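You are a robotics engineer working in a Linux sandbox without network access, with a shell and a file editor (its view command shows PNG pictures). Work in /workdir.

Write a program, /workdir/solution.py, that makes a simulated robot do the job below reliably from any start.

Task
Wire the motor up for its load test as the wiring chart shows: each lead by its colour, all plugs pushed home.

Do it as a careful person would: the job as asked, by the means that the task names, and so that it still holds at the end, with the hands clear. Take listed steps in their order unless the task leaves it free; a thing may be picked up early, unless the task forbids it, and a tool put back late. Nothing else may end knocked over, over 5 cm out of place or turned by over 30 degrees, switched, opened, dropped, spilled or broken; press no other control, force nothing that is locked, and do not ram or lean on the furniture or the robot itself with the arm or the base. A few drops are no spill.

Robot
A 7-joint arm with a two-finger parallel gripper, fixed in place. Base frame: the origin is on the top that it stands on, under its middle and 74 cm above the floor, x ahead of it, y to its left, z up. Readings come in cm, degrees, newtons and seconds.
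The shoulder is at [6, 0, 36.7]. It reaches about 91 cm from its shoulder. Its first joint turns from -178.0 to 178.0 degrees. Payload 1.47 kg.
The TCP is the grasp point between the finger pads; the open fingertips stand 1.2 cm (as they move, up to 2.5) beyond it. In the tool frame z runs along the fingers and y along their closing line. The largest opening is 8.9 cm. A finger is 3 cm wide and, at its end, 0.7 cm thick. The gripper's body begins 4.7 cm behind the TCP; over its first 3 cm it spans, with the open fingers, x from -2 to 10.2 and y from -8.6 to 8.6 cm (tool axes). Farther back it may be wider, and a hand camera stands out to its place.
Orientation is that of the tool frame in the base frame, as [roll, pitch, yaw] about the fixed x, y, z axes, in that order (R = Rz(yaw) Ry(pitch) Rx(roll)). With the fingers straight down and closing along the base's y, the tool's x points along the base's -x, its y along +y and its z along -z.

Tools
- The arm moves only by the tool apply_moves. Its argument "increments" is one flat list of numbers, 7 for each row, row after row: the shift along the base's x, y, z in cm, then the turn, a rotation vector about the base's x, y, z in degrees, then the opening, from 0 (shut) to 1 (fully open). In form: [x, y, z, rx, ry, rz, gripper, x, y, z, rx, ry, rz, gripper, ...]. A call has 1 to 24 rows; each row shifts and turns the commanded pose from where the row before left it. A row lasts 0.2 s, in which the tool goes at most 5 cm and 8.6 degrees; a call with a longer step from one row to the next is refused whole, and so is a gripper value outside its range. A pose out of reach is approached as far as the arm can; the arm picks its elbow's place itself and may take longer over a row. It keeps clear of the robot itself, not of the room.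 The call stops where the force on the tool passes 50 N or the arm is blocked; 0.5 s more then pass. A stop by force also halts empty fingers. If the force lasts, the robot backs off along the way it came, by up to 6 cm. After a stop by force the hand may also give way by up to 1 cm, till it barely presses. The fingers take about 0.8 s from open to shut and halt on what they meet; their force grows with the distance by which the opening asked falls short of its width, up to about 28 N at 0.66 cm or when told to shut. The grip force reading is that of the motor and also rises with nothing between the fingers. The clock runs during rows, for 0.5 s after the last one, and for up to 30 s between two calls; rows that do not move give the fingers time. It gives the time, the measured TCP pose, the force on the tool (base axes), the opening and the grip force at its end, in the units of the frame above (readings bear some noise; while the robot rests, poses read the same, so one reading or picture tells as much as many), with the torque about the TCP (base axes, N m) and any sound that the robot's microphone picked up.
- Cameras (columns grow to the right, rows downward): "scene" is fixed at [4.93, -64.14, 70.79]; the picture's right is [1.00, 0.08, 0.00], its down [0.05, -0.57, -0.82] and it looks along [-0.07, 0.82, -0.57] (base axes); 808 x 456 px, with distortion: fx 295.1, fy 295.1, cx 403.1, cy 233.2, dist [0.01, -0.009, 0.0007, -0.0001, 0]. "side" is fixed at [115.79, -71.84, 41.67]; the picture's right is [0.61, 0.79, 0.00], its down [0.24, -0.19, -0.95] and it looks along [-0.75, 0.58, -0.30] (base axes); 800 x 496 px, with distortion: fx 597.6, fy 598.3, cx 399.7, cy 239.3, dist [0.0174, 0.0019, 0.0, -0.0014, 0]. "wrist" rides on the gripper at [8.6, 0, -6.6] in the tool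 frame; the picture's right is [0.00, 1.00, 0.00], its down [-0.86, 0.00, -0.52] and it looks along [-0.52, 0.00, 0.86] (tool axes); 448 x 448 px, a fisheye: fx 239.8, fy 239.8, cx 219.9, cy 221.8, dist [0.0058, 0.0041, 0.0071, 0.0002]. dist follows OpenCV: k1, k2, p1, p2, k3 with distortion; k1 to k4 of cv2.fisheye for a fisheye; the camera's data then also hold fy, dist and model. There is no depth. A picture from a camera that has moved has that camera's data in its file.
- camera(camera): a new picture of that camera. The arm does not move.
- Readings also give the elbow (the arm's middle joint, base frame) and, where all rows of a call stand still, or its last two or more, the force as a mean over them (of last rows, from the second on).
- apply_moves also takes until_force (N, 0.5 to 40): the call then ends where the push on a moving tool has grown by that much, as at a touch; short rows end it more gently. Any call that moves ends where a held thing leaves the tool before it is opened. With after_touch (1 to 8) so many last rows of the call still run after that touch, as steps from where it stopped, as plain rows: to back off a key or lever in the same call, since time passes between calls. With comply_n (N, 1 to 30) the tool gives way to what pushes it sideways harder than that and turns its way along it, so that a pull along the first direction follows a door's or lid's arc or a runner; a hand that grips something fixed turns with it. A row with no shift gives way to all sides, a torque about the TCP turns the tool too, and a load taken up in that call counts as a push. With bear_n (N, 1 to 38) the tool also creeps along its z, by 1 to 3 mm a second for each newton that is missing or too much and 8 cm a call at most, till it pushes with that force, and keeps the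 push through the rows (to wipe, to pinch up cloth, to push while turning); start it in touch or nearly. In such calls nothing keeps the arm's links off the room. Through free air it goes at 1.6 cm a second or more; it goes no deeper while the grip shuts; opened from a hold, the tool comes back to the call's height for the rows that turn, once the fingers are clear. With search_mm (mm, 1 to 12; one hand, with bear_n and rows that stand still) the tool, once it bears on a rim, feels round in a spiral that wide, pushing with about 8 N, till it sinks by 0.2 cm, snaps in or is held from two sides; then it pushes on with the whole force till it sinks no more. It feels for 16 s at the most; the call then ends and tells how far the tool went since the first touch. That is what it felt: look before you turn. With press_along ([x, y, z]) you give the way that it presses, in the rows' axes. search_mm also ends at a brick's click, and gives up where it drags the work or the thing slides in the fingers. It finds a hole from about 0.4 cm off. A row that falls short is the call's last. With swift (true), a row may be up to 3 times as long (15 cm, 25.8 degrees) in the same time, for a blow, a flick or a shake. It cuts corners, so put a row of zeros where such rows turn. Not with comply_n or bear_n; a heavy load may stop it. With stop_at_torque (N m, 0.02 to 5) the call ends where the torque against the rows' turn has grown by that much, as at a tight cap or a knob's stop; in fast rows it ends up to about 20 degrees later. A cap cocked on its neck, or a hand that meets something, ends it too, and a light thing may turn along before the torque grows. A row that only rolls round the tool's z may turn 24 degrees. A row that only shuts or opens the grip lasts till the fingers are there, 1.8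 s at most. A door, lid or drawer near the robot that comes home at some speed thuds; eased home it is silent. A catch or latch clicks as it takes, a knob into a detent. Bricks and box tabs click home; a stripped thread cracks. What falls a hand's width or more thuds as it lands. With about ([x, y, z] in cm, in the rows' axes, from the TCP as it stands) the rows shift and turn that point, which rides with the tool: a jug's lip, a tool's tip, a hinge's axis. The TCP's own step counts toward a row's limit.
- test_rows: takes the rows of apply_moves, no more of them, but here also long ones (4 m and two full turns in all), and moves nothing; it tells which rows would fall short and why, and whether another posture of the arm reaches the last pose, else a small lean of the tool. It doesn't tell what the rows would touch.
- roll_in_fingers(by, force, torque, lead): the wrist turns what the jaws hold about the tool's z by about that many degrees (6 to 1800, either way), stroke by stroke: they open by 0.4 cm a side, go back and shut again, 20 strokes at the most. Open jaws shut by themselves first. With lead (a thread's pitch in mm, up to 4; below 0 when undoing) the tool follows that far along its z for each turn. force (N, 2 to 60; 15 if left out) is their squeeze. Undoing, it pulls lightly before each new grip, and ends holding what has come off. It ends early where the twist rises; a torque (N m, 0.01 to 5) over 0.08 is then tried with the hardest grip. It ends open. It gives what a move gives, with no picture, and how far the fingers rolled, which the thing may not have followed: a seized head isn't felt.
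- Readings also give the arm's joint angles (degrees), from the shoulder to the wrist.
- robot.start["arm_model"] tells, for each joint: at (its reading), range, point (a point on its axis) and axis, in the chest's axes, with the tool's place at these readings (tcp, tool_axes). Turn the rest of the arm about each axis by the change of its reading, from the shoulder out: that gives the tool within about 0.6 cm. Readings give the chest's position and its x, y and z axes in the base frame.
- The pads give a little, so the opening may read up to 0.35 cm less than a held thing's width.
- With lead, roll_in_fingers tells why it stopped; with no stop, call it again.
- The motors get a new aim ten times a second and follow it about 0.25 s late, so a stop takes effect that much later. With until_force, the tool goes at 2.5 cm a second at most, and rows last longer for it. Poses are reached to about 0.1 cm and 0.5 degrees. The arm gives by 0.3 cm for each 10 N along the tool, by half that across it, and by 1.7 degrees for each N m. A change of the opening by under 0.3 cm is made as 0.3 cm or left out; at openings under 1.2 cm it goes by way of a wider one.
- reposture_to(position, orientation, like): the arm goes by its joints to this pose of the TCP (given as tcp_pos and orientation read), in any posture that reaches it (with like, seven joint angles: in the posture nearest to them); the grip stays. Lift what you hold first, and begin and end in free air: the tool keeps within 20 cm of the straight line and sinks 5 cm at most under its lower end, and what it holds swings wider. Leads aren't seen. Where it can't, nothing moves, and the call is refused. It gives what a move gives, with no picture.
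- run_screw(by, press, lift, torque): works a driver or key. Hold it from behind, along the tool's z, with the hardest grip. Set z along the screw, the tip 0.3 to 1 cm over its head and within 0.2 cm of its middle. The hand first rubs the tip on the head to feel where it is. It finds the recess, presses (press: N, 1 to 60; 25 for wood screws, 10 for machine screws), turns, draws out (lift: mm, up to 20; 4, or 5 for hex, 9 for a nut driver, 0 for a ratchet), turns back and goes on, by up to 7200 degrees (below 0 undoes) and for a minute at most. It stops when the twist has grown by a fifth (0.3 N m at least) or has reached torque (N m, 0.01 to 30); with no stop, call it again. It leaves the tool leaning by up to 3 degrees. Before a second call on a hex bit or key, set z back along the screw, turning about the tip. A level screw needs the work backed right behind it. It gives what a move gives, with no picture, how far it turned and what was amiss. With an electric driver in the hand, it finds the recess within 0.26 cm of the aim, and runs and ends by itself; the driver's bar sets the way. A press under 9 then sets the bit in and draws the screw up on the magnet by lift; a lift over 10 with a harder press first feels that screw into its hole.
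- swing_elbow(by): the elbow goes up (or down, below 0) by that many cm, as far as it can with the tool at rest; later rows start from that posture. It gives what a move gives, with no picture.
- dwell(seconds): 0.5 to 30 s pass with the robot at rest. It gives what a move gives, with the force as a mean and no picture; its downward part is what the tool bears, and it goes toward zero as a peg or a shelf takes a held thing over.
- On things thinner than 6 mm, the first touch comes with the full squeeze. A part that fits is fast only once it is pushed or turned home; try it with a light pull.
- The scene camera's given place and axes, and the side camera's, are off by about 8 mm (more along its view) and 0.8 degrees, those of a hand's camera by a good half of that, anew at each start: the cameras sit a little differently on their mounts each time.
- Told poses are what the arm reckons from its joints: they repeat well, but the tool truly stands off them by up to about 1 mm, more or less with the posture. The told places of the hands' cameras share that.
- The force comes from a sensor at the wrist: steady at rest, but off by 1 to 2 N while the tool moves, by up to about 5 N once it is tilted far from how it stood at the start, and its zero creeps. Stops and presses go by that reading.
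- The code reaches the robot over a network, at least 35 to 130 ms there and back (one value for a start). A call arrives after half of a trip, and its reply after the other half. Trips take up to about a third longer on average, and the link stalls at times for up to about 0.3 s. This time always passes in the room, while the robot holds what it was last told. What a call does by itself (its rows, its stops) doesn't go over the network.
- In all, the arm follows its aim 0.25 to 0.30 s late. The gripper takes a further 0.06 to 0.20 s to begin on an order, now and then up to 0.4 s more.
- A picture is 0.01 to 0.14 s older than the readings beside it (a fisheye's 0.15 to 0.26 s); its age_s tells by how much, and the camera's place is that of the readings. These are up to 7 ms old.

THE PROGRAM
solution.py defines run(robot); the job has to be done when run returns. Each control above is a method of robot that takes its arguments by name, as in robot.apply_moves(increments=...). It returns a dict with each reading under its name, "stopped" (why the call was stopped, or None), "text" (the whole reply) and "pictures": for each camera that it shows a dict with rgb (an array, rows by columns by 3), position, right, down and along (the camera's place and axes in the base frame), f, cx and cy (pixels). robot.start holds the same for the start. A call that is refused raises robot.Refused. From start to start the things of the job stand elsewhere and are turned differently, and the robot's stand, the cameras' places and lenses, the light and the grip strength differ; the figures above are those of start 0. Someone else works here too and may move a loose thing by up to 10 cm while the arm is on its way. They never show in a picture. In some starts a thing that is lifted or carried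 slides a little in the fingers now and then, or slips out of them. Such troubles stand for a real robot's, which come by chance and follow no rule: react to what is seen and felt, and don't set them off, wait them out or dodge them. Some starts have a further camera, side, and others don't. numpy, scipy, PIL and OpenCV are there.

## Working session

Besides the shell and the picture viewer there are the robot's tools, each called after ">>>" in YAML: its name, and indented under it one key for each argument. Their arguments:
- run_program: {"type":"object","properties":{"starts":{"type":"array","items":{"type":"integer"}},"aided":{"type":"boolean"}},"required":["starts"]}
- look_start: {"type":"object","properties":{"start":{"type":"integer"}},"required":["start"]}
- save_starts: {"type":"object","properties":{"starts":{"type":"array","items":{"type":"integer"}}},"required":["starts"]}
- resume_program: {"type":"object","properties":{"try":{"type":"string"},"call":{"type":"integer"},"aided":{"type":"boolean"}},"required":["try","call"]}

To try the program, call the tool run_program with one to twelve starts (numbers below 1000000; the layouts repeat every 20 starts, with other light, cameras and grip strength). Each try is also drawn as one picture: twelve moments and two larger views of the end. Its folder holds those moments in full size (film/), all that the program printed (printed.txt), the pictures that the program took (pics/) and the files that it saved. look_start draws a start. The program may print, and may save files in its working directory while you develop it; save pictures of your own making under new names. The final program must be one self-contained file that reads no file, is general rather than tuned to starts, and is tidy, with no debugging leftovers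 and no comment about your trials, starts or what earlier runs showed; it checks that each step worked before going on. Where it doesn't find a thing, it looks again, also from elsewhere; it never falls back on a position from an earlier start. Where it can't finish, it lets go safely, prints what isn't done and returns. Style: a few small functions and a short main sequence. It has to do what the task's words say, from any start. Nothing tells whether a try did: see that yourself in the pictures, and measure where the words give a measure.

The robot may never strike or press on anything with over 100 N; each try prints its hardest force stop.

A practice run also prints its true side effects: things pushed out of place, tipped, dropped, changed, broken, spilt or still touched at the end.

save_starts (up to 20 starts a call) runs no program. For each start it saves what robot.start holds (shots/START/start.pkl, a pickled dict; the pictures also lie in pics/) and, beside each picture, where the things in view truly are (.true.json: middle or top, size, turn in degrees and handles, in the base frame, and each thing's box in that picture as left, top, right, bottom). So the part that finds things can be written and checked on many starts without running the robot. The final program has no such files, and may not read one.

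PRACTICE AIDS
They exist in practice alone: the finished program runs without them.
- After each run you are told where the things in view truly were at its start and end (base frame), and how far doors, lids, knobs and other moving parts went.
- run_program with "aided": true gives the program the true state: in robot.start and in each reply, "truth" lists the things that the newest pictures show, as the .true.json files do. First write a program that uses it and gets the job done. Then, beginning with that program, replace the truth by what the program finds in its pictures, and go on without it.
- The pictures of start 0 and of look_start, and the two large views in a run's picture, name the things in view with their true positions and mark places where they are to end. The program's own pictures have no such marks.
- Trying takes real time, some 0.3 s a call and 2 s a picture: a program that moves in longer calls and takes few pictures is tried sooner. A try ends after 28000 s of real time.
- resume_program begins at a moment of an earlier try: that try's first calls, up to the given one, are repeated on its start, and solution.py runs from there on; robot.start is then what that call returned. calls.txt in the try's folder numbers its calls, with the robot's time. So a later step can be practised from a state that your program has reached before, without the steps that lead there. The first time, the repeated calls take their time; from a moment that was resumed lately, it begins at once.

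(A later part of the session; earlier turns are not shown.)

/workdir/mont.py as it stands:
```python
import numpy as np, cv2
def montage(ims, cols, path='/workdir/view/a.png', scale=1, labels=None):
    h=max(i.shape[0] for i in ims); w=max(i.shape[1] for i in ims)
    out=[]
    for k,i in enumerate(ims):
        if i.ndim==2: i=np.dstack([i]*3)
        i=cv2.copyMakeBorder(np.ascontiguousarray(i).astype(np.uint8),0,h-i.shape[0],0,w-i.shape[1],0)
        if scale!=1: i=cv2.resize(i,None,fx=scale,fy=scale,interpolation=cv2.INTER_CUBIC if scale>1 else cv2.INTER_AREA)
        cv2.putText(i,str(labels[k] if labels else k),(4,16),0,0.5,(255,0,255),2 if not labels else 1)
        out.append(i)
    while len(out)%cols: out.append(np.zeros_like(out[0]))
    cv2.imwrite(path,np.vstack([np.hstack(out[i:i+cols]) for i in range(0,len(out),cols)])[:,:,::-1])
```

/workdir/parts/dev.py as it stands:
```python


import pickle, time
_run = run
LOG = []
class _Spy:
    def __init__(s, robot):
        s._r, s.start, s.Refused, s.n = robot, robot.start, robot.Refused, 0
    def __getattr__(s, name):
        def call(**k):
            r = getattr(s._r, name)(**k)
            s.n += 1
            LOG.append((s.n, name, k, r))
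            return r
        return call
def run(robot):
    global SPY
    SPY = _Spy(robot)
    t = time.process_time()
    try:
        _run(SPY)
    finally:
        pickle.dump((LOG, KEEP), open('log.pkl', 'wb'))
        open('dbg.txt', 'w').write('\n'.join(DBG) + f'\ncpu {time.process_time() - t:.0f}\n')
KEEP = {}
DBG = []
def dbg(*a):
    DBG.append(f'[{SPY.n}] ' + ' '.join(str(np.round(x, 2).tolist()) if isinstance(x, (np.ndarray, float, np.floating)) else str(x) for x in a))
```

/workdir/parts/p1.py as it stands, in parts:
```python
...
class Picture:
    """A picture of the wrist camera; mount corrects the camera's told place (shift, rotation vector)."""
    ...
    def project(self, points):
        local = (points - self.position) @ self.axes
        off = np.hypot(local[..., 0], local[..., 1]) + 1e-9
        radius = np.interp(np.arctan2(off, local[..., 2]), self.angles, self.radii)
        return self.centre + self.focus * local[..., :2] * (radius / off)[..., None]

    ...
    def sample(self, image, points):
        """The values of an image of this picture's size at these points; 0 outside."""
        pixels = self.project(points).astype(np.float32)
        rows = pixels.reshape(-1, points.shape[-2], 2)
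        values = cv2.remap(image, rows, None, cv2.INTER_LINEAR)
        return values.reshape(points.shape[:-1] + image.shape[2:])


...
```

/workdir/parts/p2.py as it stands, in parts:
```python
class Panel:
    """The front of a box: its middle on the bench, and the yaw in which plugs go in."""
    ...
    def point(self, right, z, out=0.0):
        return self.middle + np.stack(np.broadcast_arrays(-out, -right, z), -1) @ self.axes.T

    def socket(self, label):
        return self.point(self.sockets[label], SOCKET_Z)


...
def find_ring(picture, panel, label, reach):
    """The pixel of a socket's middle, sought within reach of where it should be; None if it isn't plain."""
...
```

>>> run_program:
  starts: [0,2,8,10,13,16,19]
  aided: true

```text
start 0: the program ran to its end; ended at 65 s after 63 calls; force stops 0; side effects: none; picture: runs/010_start0/film.png
truly, at the start (base frame, cm): red test lead middle [33.2, -12.0, 0.3]; red test plug middle [18.9, -7.8, 0.7], turned 175.0 degrees; red test plug middle [47.5, -16.2, 0.7], turned 125.0 degrees; yellow test lead middle [70.2, -17.7, 0.6]; yellow test plug middle [58.9, -25.6, 0.7], turned 51.0 degrees; yellow test plug middle [84.6, -14.8, 0.7], turned 157.0 degrees; blue test lead middle [55.0, -15.1, 0.3]; blue test plug middle [26.2, -9.1, 0.7], turned 139.0 degrees; blue test plug middle [83.6, -20.8, 0.7], turned -159.0 degrees; green test lead middle [42.8, -20.8, 0.3]; green test plug middle [9.4, -26.7, 0.7], turned -155.0 degrees; green test plug middle [76.2, -14.8, 0.7], turned 14.0 degrees
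truly, at the end (base frame, cm): red test lead middle [33.2, -12.0, 0.3]; red test plug middle [18.9, -7.8, 0.7], turned 175.0 degrees; red test plug middle [47.5, -16.2, 0.7], turned 125.0 degrees; yellow test lead middle [70.2, -17.7, 0.6]; yellow test plug middle [58.9, -25.6, 0.7], turned 51.0 degrees; yellow test plug middle [84.6, -14.8, 0.7], turned 157.0 degrees; blue test lead middle [55.0, -15.1, 0.3]; blue test plug middle [26.2, -9.1, 0.7], turned 139.0 degrees; blue test plug middle [83.6, -20.8, 0.7], turned -159.0 degrees; green test lead middle [42.8, -20.8, 0.3]; green test plug middle [9.4, -26.7, 0.7], turned -155.0 degrees; green test plug middle [76.2, -14.8, 0.7], turned 14.0 degrees

start 2: the program ran to its end; ended at 57 s after 63 calls; force stops 0; side effects: none; picture: runs/010_start2/film.png
truly, at the start (base frame, cm): red test lead middle [28.2, -10.9, 0.3]; red test plug middle [20.5, 1.8, 0.7], turned 118.0 degrees; red test plug middle [36.3, -23.4, 0.7], turned 88.0 degrees; yellow test lead middle [41.8, -39.9, 0.5]; yellow test plug middle [30.3, -30.5, 0.7], turned -36.0 degrees; yellow test plug middle [52.8, -50.0, 0.7], turned -160.0 degrees; blue test lead middle [42.3, -31.7, 0.3]; blue test plug middle [22.3, -10.2, 0.7], turned 140.0 degrees; blue test plug middle [62.3, -53.2, 0.7], turned 118.0 degrees; green test lead middle [38.5, -37.1, 0.3]; green test plug middle [17.1, -10.8, 0.7], turned 163.0 degrees; green test plug middle [60.0, -63.3, 0.7], turned 156.0 degrees
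truly, at the end (base frame, cm): red test lead middle [28.2, -10.9, 0.3]; red test plug middle [20.5, 1.8, 0.7], turned 118.0 degrees; red test plug middle [36.3, -23.4, 0.7], turned 88.0 degrees; yellow test lead middle [41.8, -39.9, 0.5]; yellow test plug middle [30.3, -30.5, 0.7], turned -36.0 degrees; yellow test plug middle [52.8, -50.0, 0.7], turned -160.0 degrees; blue test lead middle [42.3, -31.7, 0.3]; blue test plug middle [22.3, -10.2, 0.7], turned 140.0 degrees; blue test plug middle [62.3, -53.2, 0.7], turned 118.0 degrees; green test lead middle [38.5, -37.1, 0.3]; green test plug middle [17.1, -10.8, 0.7], turned 163.0 degrees; green test plug middle [60.0, -63.3, 0.7], turned 156.0 degrees

start 8: the program ran to its end; ended at 73 s after 65 calls; force stops 0; side effects: none; picture: runs/010_start8/film.png
truly, at the start (base frame, cm): red test lead middle [40.8, -12.7, 0.5]; red test plug middle [26.5, -16.2, 0.7], turned 135.0 degrees; red test plug middle [54.9, -7.8, 0.7], turned 172.0 degrees; yellow test lead middle [64.0, -9.5, 0.3]; yellow test plug middle [49.1, -10.7, 0.7], turned -134.0 degrees; yellow test plug middle [78.8, -8.3, 0.7], turned -174.0 degrees; blue test lead middle [49.3, -12.6, 0.3]; blue test plug middle [19.9, -12.1, 0.7], turned -178.0 degrees; blue test plug middle [78.7, -13.1, 0.7], turned -175.0 degrees; green test lead middle [42.2, -22.4, 0.3]; green test plug middle [8.3, -23.6, 0.7], turned -145.0 degrees; green test plug middle [76.0, -21.2, 0.7], turned -155.0 degrees
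truly, at the end (base frame, cm): red test lead middle [40.8, -12.7, 0.5]; red test plug middle [26.5, -16.2, 0.7], turned 135.0 degrees; red test plug middle [54.9, -7.8, 0.7], turned 172.0 degrees; yellow test lead middle [64.0, -9.5, 0.3]; yellow test plug middle [49.1, -10.7, 0.7], turned -134.0 degrees; yellow test plug middle [78.8, -8.3, 0.7], turned -174.0 degrees; blue test lead middle [49.3, -12.6, 0.3]; blue test plug middle [19.9, -12.1, 0.7], turned -178.0 degrees; blue test plug middle [78.7, -13.1, 0.7], turned -175.0 degrees; green test lead middle [42.2, -22.4, 0.3]; green test plug middle [8.3, -23.6, 0.7], turned -145.0 degrees; green test plug middle [76.0, -21.2, 0.7], turned -155.0 degrees

start 10: the program ran to its end; ended at 65 s after 65 calls; force stops 0; side effects: none; picture: runs/010_start10/film.png
truly, at the start (base frame, cm): red test lead middle [28.3, -19.1, 0.3]; red test plug middle [14.6, -24.0, 0.7], turned 111.0 degrees; red test plug middle [42.0, -13.7, 0.7], turned 86.0 degrees; yellow test lead middle [59.9, -20.3, 0.4]; yellow test plug middle [46.4, -26.4, 0.7], turned 27.0 degrees; yellow test plug middle [73.9, -15.2, 0.7], turned -157.0 degrees; blue test lead middle [50.0, -22.3, 0.4]; blue test plug middle [22.0, -14.8, 0.7], turned -10.0 degrees; blue test plug middle [78.3, -28.7, 0.7], turned -114.0 degrees; green test lead middle [46.0, -27.3, 0.3]; green test plug middle [12.7, -34.0, 0.7], turned -153.0 degrees; green test plug middle [79.0, -20.3, 0.7], turned 168.0 degrees
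truly, at the end (base frame, cm): red test lead middle [28.3, -19.1, 0.3]; red test plug middle [14.6, -24.0, 0.7], turned 111.0 degrees; red test plug middle [42.0, -13.7, 0.7], turned 86.0 degrees; yellow test lead middle [59.9, -20.3, 0.4]; yellow test plug middle [46.4, -26.4, 0.7], turned 27.0 degrees; yellow test plug middle [73.9, -15.2, 0.7], turned -157.0 degrees; blue test lead middle [50.0, -22.3, 0.4]; blue test plug middle [22.0, -14.8, 0.7], turned -10.0 degrees; blue test plug middle [78.3, -28.7, 0.7], turned -114.0 degrees; green test lead middle [46.0, -27.3, 0.3]; green test plug middle [12.7, -34.0, 0.7], turned -153.0 degrees; green test plug middle [79.0, -20.3, 0.7], turned 168.0 degrees

start 13: the program ran to its end; ended at 59 s after 63 calls; force stops 0; side effects: none; picture: runs/010_start13/film.png
truly, at the start (base frame, cm): red test lead middle [37.1, -14.2, 0.4]; red test plug middle [23.3, -8.9, 0.7], turned -154.0 degrees; red test plug middle [51.6, -17.6, 1.0], turned 96.0 degrees; yellow test lead middle [57.9, -17.8, 0.3]; yellow test plug middle [44.2, -22.8, 0.7], turned -117.0 degrees; yellow test plug middle [72.5, -14.8, 0.7], turned 169.0 degrees; blue test lead middle [46.2, -15.5, 0.3]; blue test plug middle [17.4, -21.2, 0.7], turned -170.0 degrees; blue test plug middle [75.0, -9.8, 0.7], turned -178.0 degrees; green test lead middle [41.6, -32.5, 0.3]; green test plug middle [7.7, -31.6, 0.7], turned -148.0 degrees; green test plug middle [75.4, -33.4, 0.7], turned -158.0 degrees
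truly, at the end (base frame, cm): red test lead middle [37.1, -14.2, 0.4]; red test plug middle [23.3, -8.9, 0.7], turned -154.0 degrees; red test plug middle [51.6, -17.6, 1.0], turned 96.0 degrees; yellow test lead middle [57.9, -17.8, 0.3]; yellow test plug middle [44.2, -22.8, 0.7], turned -117.0 degrees; yellow test plug middle [72.5, -14.8, 0.7], turned 169.0 degrees; blue test lead middle [46.2, -15.5, 0.3]; blue test plug middle [17.4, -21.2, 0.7], turned -170.0 degrees; blue test plug middle [75.0, -9.8, 0.7], turned -178.0 degrees; green test lead middle [41.6, -32.5, 0.3]; green test plug middle [7.7, -31.6, 0.7], turned -148.0 degrees; green test plug middle [75.4, -33.4, 0.7], turned -158.0 degrees

start 16: the program ran to its end; ended at 65 s after 65 calls; force stops 0; side effects: none; picture: runs/010_start16/film.png
truly, at the start (base frame, cm): red test lead middle [22.5, -15.3, 0.3]; red test plug middle [7.7, -14.4, 0.7], turned -169.0 degrees; red test plug middle [37.4, -16.2, 0.7], turned 136.0 degrees; yellow test lead middle [61.2, -17.8, 0.3]; yellow test plug middle [46.5, -19.6, 0.7], turned -162.0 degrees; yellow test plug middle [76.1, -17.0, 0.7], turned -168.0 degrees; blue test lead middle [40.8, -25.9, 0.3]; blue test plug middle [12.1, -21.8, 0.7], turned 103.0 degrees; blue test plug middle [69.9, -29.4, 0.7], turned 68.0 degrees; green test lead middle [36.2, -24.5, 0.3]; green test plug middle [2.9, -30.6, 0.7], turned -139.0 degrees; green test plug middle [69.6, -18.7, 0.7], turned -120.0 degrees
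truly, at the end (base frame, cm): red test lead middle [22.5, -15.3, 0.3]; red test plug middle [7.7, -14.4, 0.7], turned -169.0 degrees; red test plug middle [37.4, -16.2, 0.7], turned 136.0 degrees; yellow test lead middle [61.2, -17.8, 0.3]; yellow test plug middle [46.5, -19.6, 0.7], turned -162.0 degrees; yellow test plug middle [76.1, -17.0, 0.7], turned -168.0 degrees; blue test lead middle [40.8, -25.9, 0.3]; blue test plug middle [12.1, -21.8, 0.7], turned 103.0 degrees; blue test plug middle [69.9, -29.4, 0.7], turned 68.0 degrees; green test lead middle [36.2, -24.5, 0.3]; green test plug middle [2.9, -30.6, 0.7], turned -139.0 degrees; green test plug middle [69.6, -18.7, 0.7], turned -120.0 degrees

start 19: the program ran to its end; ended at 68 s after 63 calls; force stops 0; side effects: none; picture: runs/010_start19/film.png
truly, at the start (base frame, cm): red test lead middle [40.2, -9.3, 0.3]; red test plug middle [25.6, -12.6, 0.7], turned -154.0 degrees; red test plug middle [54.7, -6.0, 0.7], turned 147.0 degrees; yellow test lead middle [58.6, -9.7, 0.8]; yellow test plug middle [45.0, -3.7, 0.7], turned 30.0 degrees; yellow test plug middle [72.5, -15.2, 0.7], turned -162.0 degrees; blue test lead middle [56.2, -16.6, 0.3]; blue test plug middle [27.4, -22.0, 0.7], turned 41.0 degrees; blue test plug middle [85.5, -13.3, 0.7], turned -163.0 degrees; green test lead middle [41.9, -20.6, 0.3]; green test plug middle [8.5, -15.5, 0.7], turned 179.0 degrees; green test plug middle [75.4, -25.8, 0.7], turned -178.0 degrees
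truly, at the end (base frame, cm): red test lead middle [40.2, -9.3, 0.3]; red test plug middle [25.6, -12.6, 0.7], turned -154.0 degrees; red test plug middle [54.7, -6.0, 0.7], turned 147.0 degrees; yellow test lead middle [58.6, -9.7, 0.8]; yellow test plug middle [45.0, -3.7, 0.7], turned 30.0 degrees; yellow test plug middle [72.5, -15.2, 0.7], turned -162.0 degrees; blue test lead middle [56.2, -16.6, 0.3]; blue test plug middle [27.4, -22.0, 0.7], turned 41.0 degrees; blue test plug middle [85.5, -13.3, 0.7], turned -163.0 degrees; green test lead middle [41.9, -20.6, 0.3]; green test plug middle [8.5, -15.5, 0.7], turned 179.0 degrees; green test plug middle [75.4, -25.8, 0.7], turned -178.0 degrees
```

```bash
cd /workdir
for s in 0 2 8 10 13 16 19; do cat runs/010_start$s/dbg.txt | tr '\n' ' '; echo; done
cat > dv.py <<'EOF'
import pickle,time,glob,os
for f in ('p1','p2','p3','p4'):
    if os.path.exists(f'/workdir/parts/{f}.py'): exec(compile(open(f'/workdir/parts/{f}.py').read(),f,'exec'))
from mont import *
def dbg(*a): pass
def load(run):
    LOG,KEEP=pickle.load(open(f'/workdir/runs/{run}/log.pkl','rb'))
    panels={n:Panel(n,*v) for n,v in KEEP['panels'].items()} if 'panels' in KEEP else None
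    pics=[]
    for n,name,k,r in LOG:
        if name=='camera' and 'wrist' in r['pictures']:
            p=Picture(r['pictures']['wrist'],KEEP.get('mount',np.zeros(6))); p.n=n; p.truth=r.get('truth'); p.last=last; pics.append(p)
        elif 'tcp_pos' in r: last=r
    return LOG,KEEP,panels,pics
EOF
python3 - <<'EOF'
from dv import *
ims=[]
for s in (0,2,8,10,13,16,19):
    LOG,K,panels,pics=load(f'010_start{s}')
    e=[]
    for p in pics[1:K['n']]:
        for n,pa in panels.items():
            for l in pa.sockets:
                if np.linalg.norm(pa.socket(l)-p.position)<36:
                    q=find_ring(p,pa,l,.6)
                    if q is not None: e.append((q-p.project(pa.socket(l)))*np.linalg.norm(pa.socket(l)-p.position)/240)
    e=np.array(e); print(s,len(e),e.std(0).round(3),abs(e).max(0).round(2))
    if s in (2,10,16,19): ims+=[p.rgb for p in pics[K['n']:K['n']+2]]
montage(ims,4)
EOF
```

```text
[27] 10 [0.2, -0.06, 0.15] [-0.28, -0.32, -0.3] [31.02, -7.0, 89.94] [50.05, -7.01, 89.93] [69.07, -7.01, 90.09] cpu 1 
[27] 10 [0.21, 0.16, 0.21] [-0.32, 0.45, -0.07] [31.0, -12.62, 45.15] [44.47, -26.02, 45.37] [58.03, -39.42, 45.23] cpu 1 
[29] 11 [0.1, -0.02, -0.3] [0.22, 0.03, -0.04] [31.05, -6.92, 89.97] [50.05, -6.93, 90.06] [69.09, -6.91, 89.9] cpu 1 
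[29] 11 [-0.01, 0.45, -0.58] [-0.51, 0.25, 0.42] [30.92, -12.0, 90.05] [49.97, -12.03, 90.01] [68.95, -12.02, 89.97] cpu 2 
[27] 10 [0.36, 0.03, 0.29] [-0.33, 0.2, -0.33] [30.94, -7.16, 89.74] [50.0, -7.1, 90.08] [69.07, -7.05, 90.06] cpu 1 
[29] 11 [0.37, -0.02, 0.13] [0.34, 0.0, 0.01] [30.96, -12.08, 90.08] [50.0, -12.03, 90.08] [69.03, -12.1, 90.43] cpu 1 
[27] 10 [0.44, 0.09, 0.91] [-0.41, -0.35, -0.3] [30.8, -1.84, 90.07] [49.81, -1.87, 90.03] [68.82, -1.89, 89.83] cpu 1 
0 41 [0.039 0.032] [0.12 0.13]
2 39 [0.055 0.057] [0.14 0.23]
8 45 [0.03  0.026] [0.09 0.09]
10 36 [0.057 0.038] [0.17 0.1 ]
13 39 [0.091 0.06 ] [0.2  0.16]
16 42 [0.05 0.06] [0.13 0.21]
19 42 [0.068 0.027] [0.17 0.08]
```

View /workdir/view/a.png

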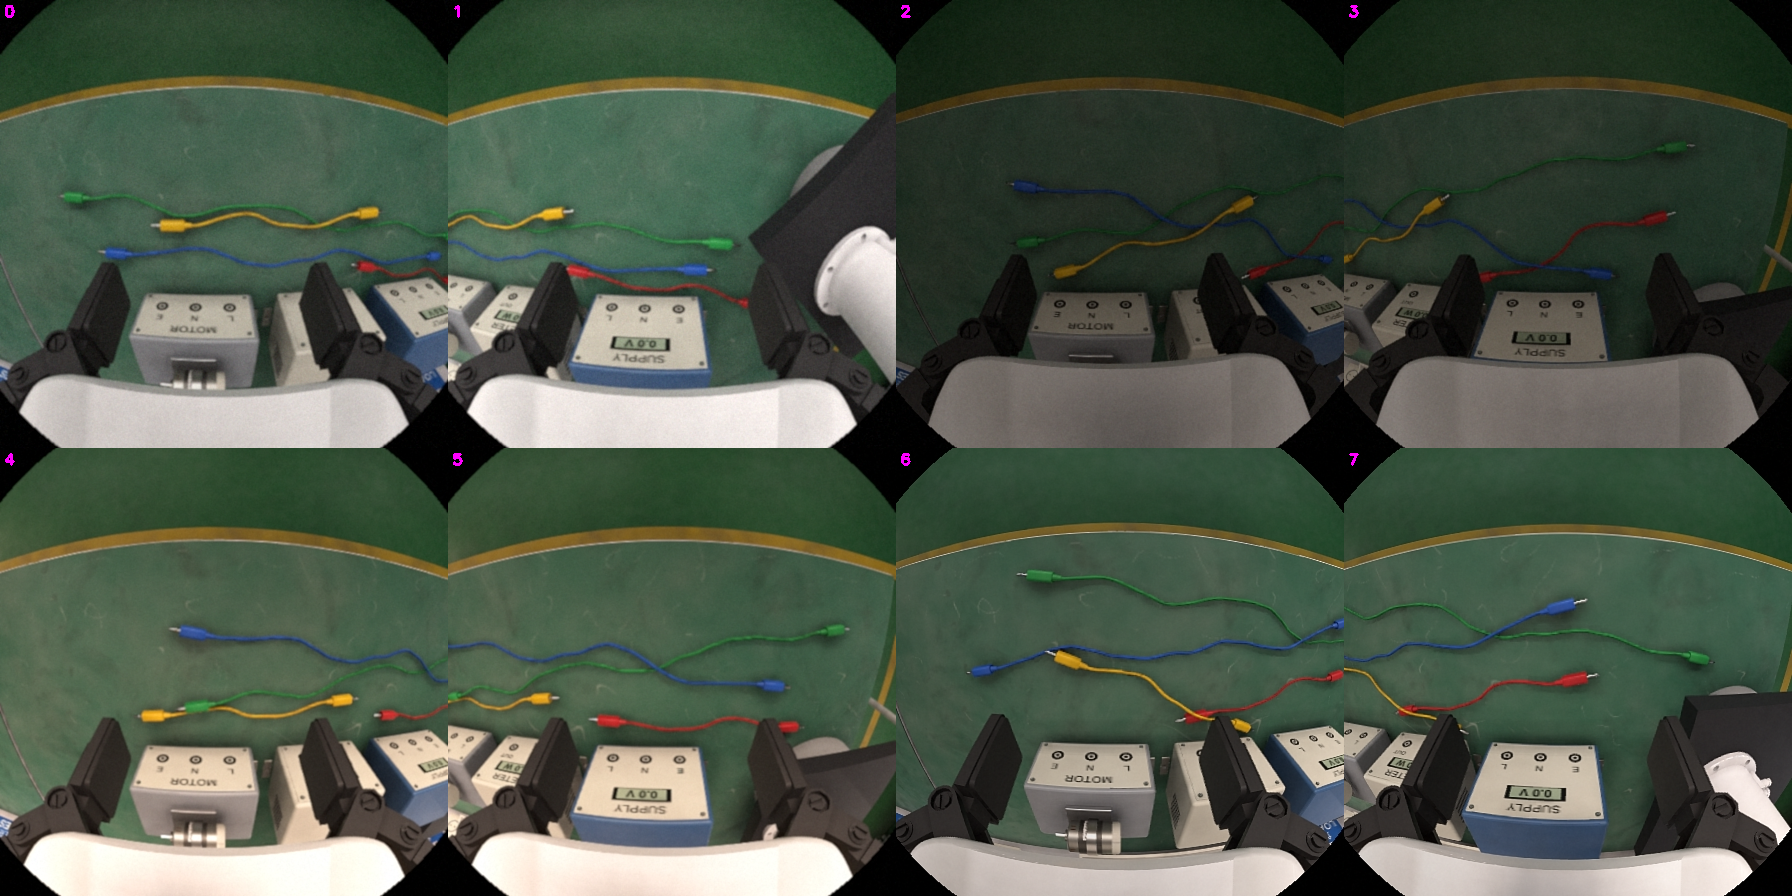

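```bash
cd /workdir; python3 - <<'EOF'
from dv import *
ims=[]
for s in (0,2,8,10,13,16,19):
    LOG,K,panels,pics=load(f'010_start{s}')
    P=panels['meter']
    r,o=np.meshgrid(np.arange(-65,50,.15),np.arange(-2,36,.15))
    X=P.point(r,.3,o)
    p=pics[K['n']+1]; im=p.sample(p.rgb,X); p2=pics[K['n']]; im2=p2.sample(p2.rgb,X)
    mos=np.where((r<0)[...,None],im,im2)
    bench=np.median(mos[(o>3)&(o<26)&(abs(r)<35)],0)
    out=f'{s} bench {bench.round()} '
    for c in ('red','yellow','blue','green'):
        v=[]
        for p in pics[K['n']:]:
            for t in p.truth:
                if t['name']==c+' test plug' and np.linalg.norm(np.array(t['centre'])-p.position)<35 and p.project(np.array(t['centre']))[1]<260:
                    v.append(p.sample(p.rgb,np.array([t['centre']]))[0])
        v=np.median(v,0); l=np.log((v+5)/(bench+5))
        out+=f'{c[0]} {v.round()} ({l[0]-l[1]:.2f},{l[2]-l[1]:.2f}) '
    print(out)
    if s in (2,10,13,19):
        l=np.log((mos+5)/(bench+5)); ims.append(np.clip(mos*110/bench[1],0,255)); ims.append(np.clip(128+150*(l-l.mean(2,keepdims=True)),0,255))
montage(ims,2)
EOF
```

```text
0 bench [64. 91. 78.] r [149.  42.  46.] (1.51,0.23) y [191. 148.  35.] (0.57,-1.19) b [ 44.  77. 156.] (-0.20,0.82) g [ 42. 122.  65.] (-0.67,-0.46) 
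2 bench [ 72. 101.  82.] r [192.  57.  57.] (1.48,0.19) y [215. 165.  39.] (0.58,-1.16) b [ 39.  81. 158.] (-0.34,0.84) g [ 42. 128.  62.] (-0.73,-0.49) 
8 bench [ 82. 105.  85.] r [210.  50.  52.] (1.61,0.25) y [251. 184.  33.] (0.55,-1.39) b [ 51.  87. 167.] (-0.25,0.83) g [ 53. 134.  67.] (-0.64,-0.45) 
10 bench [35. 48. 37.] r [97. 22. 21.] (1.60,0.21) y [117.  85.  15.] (0.57,-1.26) b [22. 38. 75.] (-0.19,0.85) g [22. 66. 30.] (-0.69,-0.48) 
13 bench [56. 81. 69.] r [124.  32.  36.] (1.58,0.24) y [166. 130.  24.] (0.57,-1.39) b [ 36.  72. 148.] (-0.30,0.84) g [33. 97. 52.] (-0.64,-0.43) 
16 bench [76. 97. 74.] r nan (nan,nan) y [243. 173.  28.] (0.56,-1.42) b [ 54.  86. 154.] (-0.20,0.81) g [ 60. 141.  69.] (-0.57,-0.43) 
19 bench [66. 90. 71.] r [176.  40.  43.] (1.68,0.28) y [202. 151.  30.] (0.58,-1.28) b [ 44.  76. 150.] (-0.22,0.87) g [ 45. 119.  60.] (-0.61,-0.43) 
numpy/_core/fromnumeric.py:3860: RuntimeWarning: Mean of empty slice.
  return _methods._mean(a, axis=axis, dtype=dtype,
numpy/_core/_methods.py:144: RuntimeWarning: invalid value encountered in scalar divide
  ret = ret.dtype.type(ret / rcount)
```

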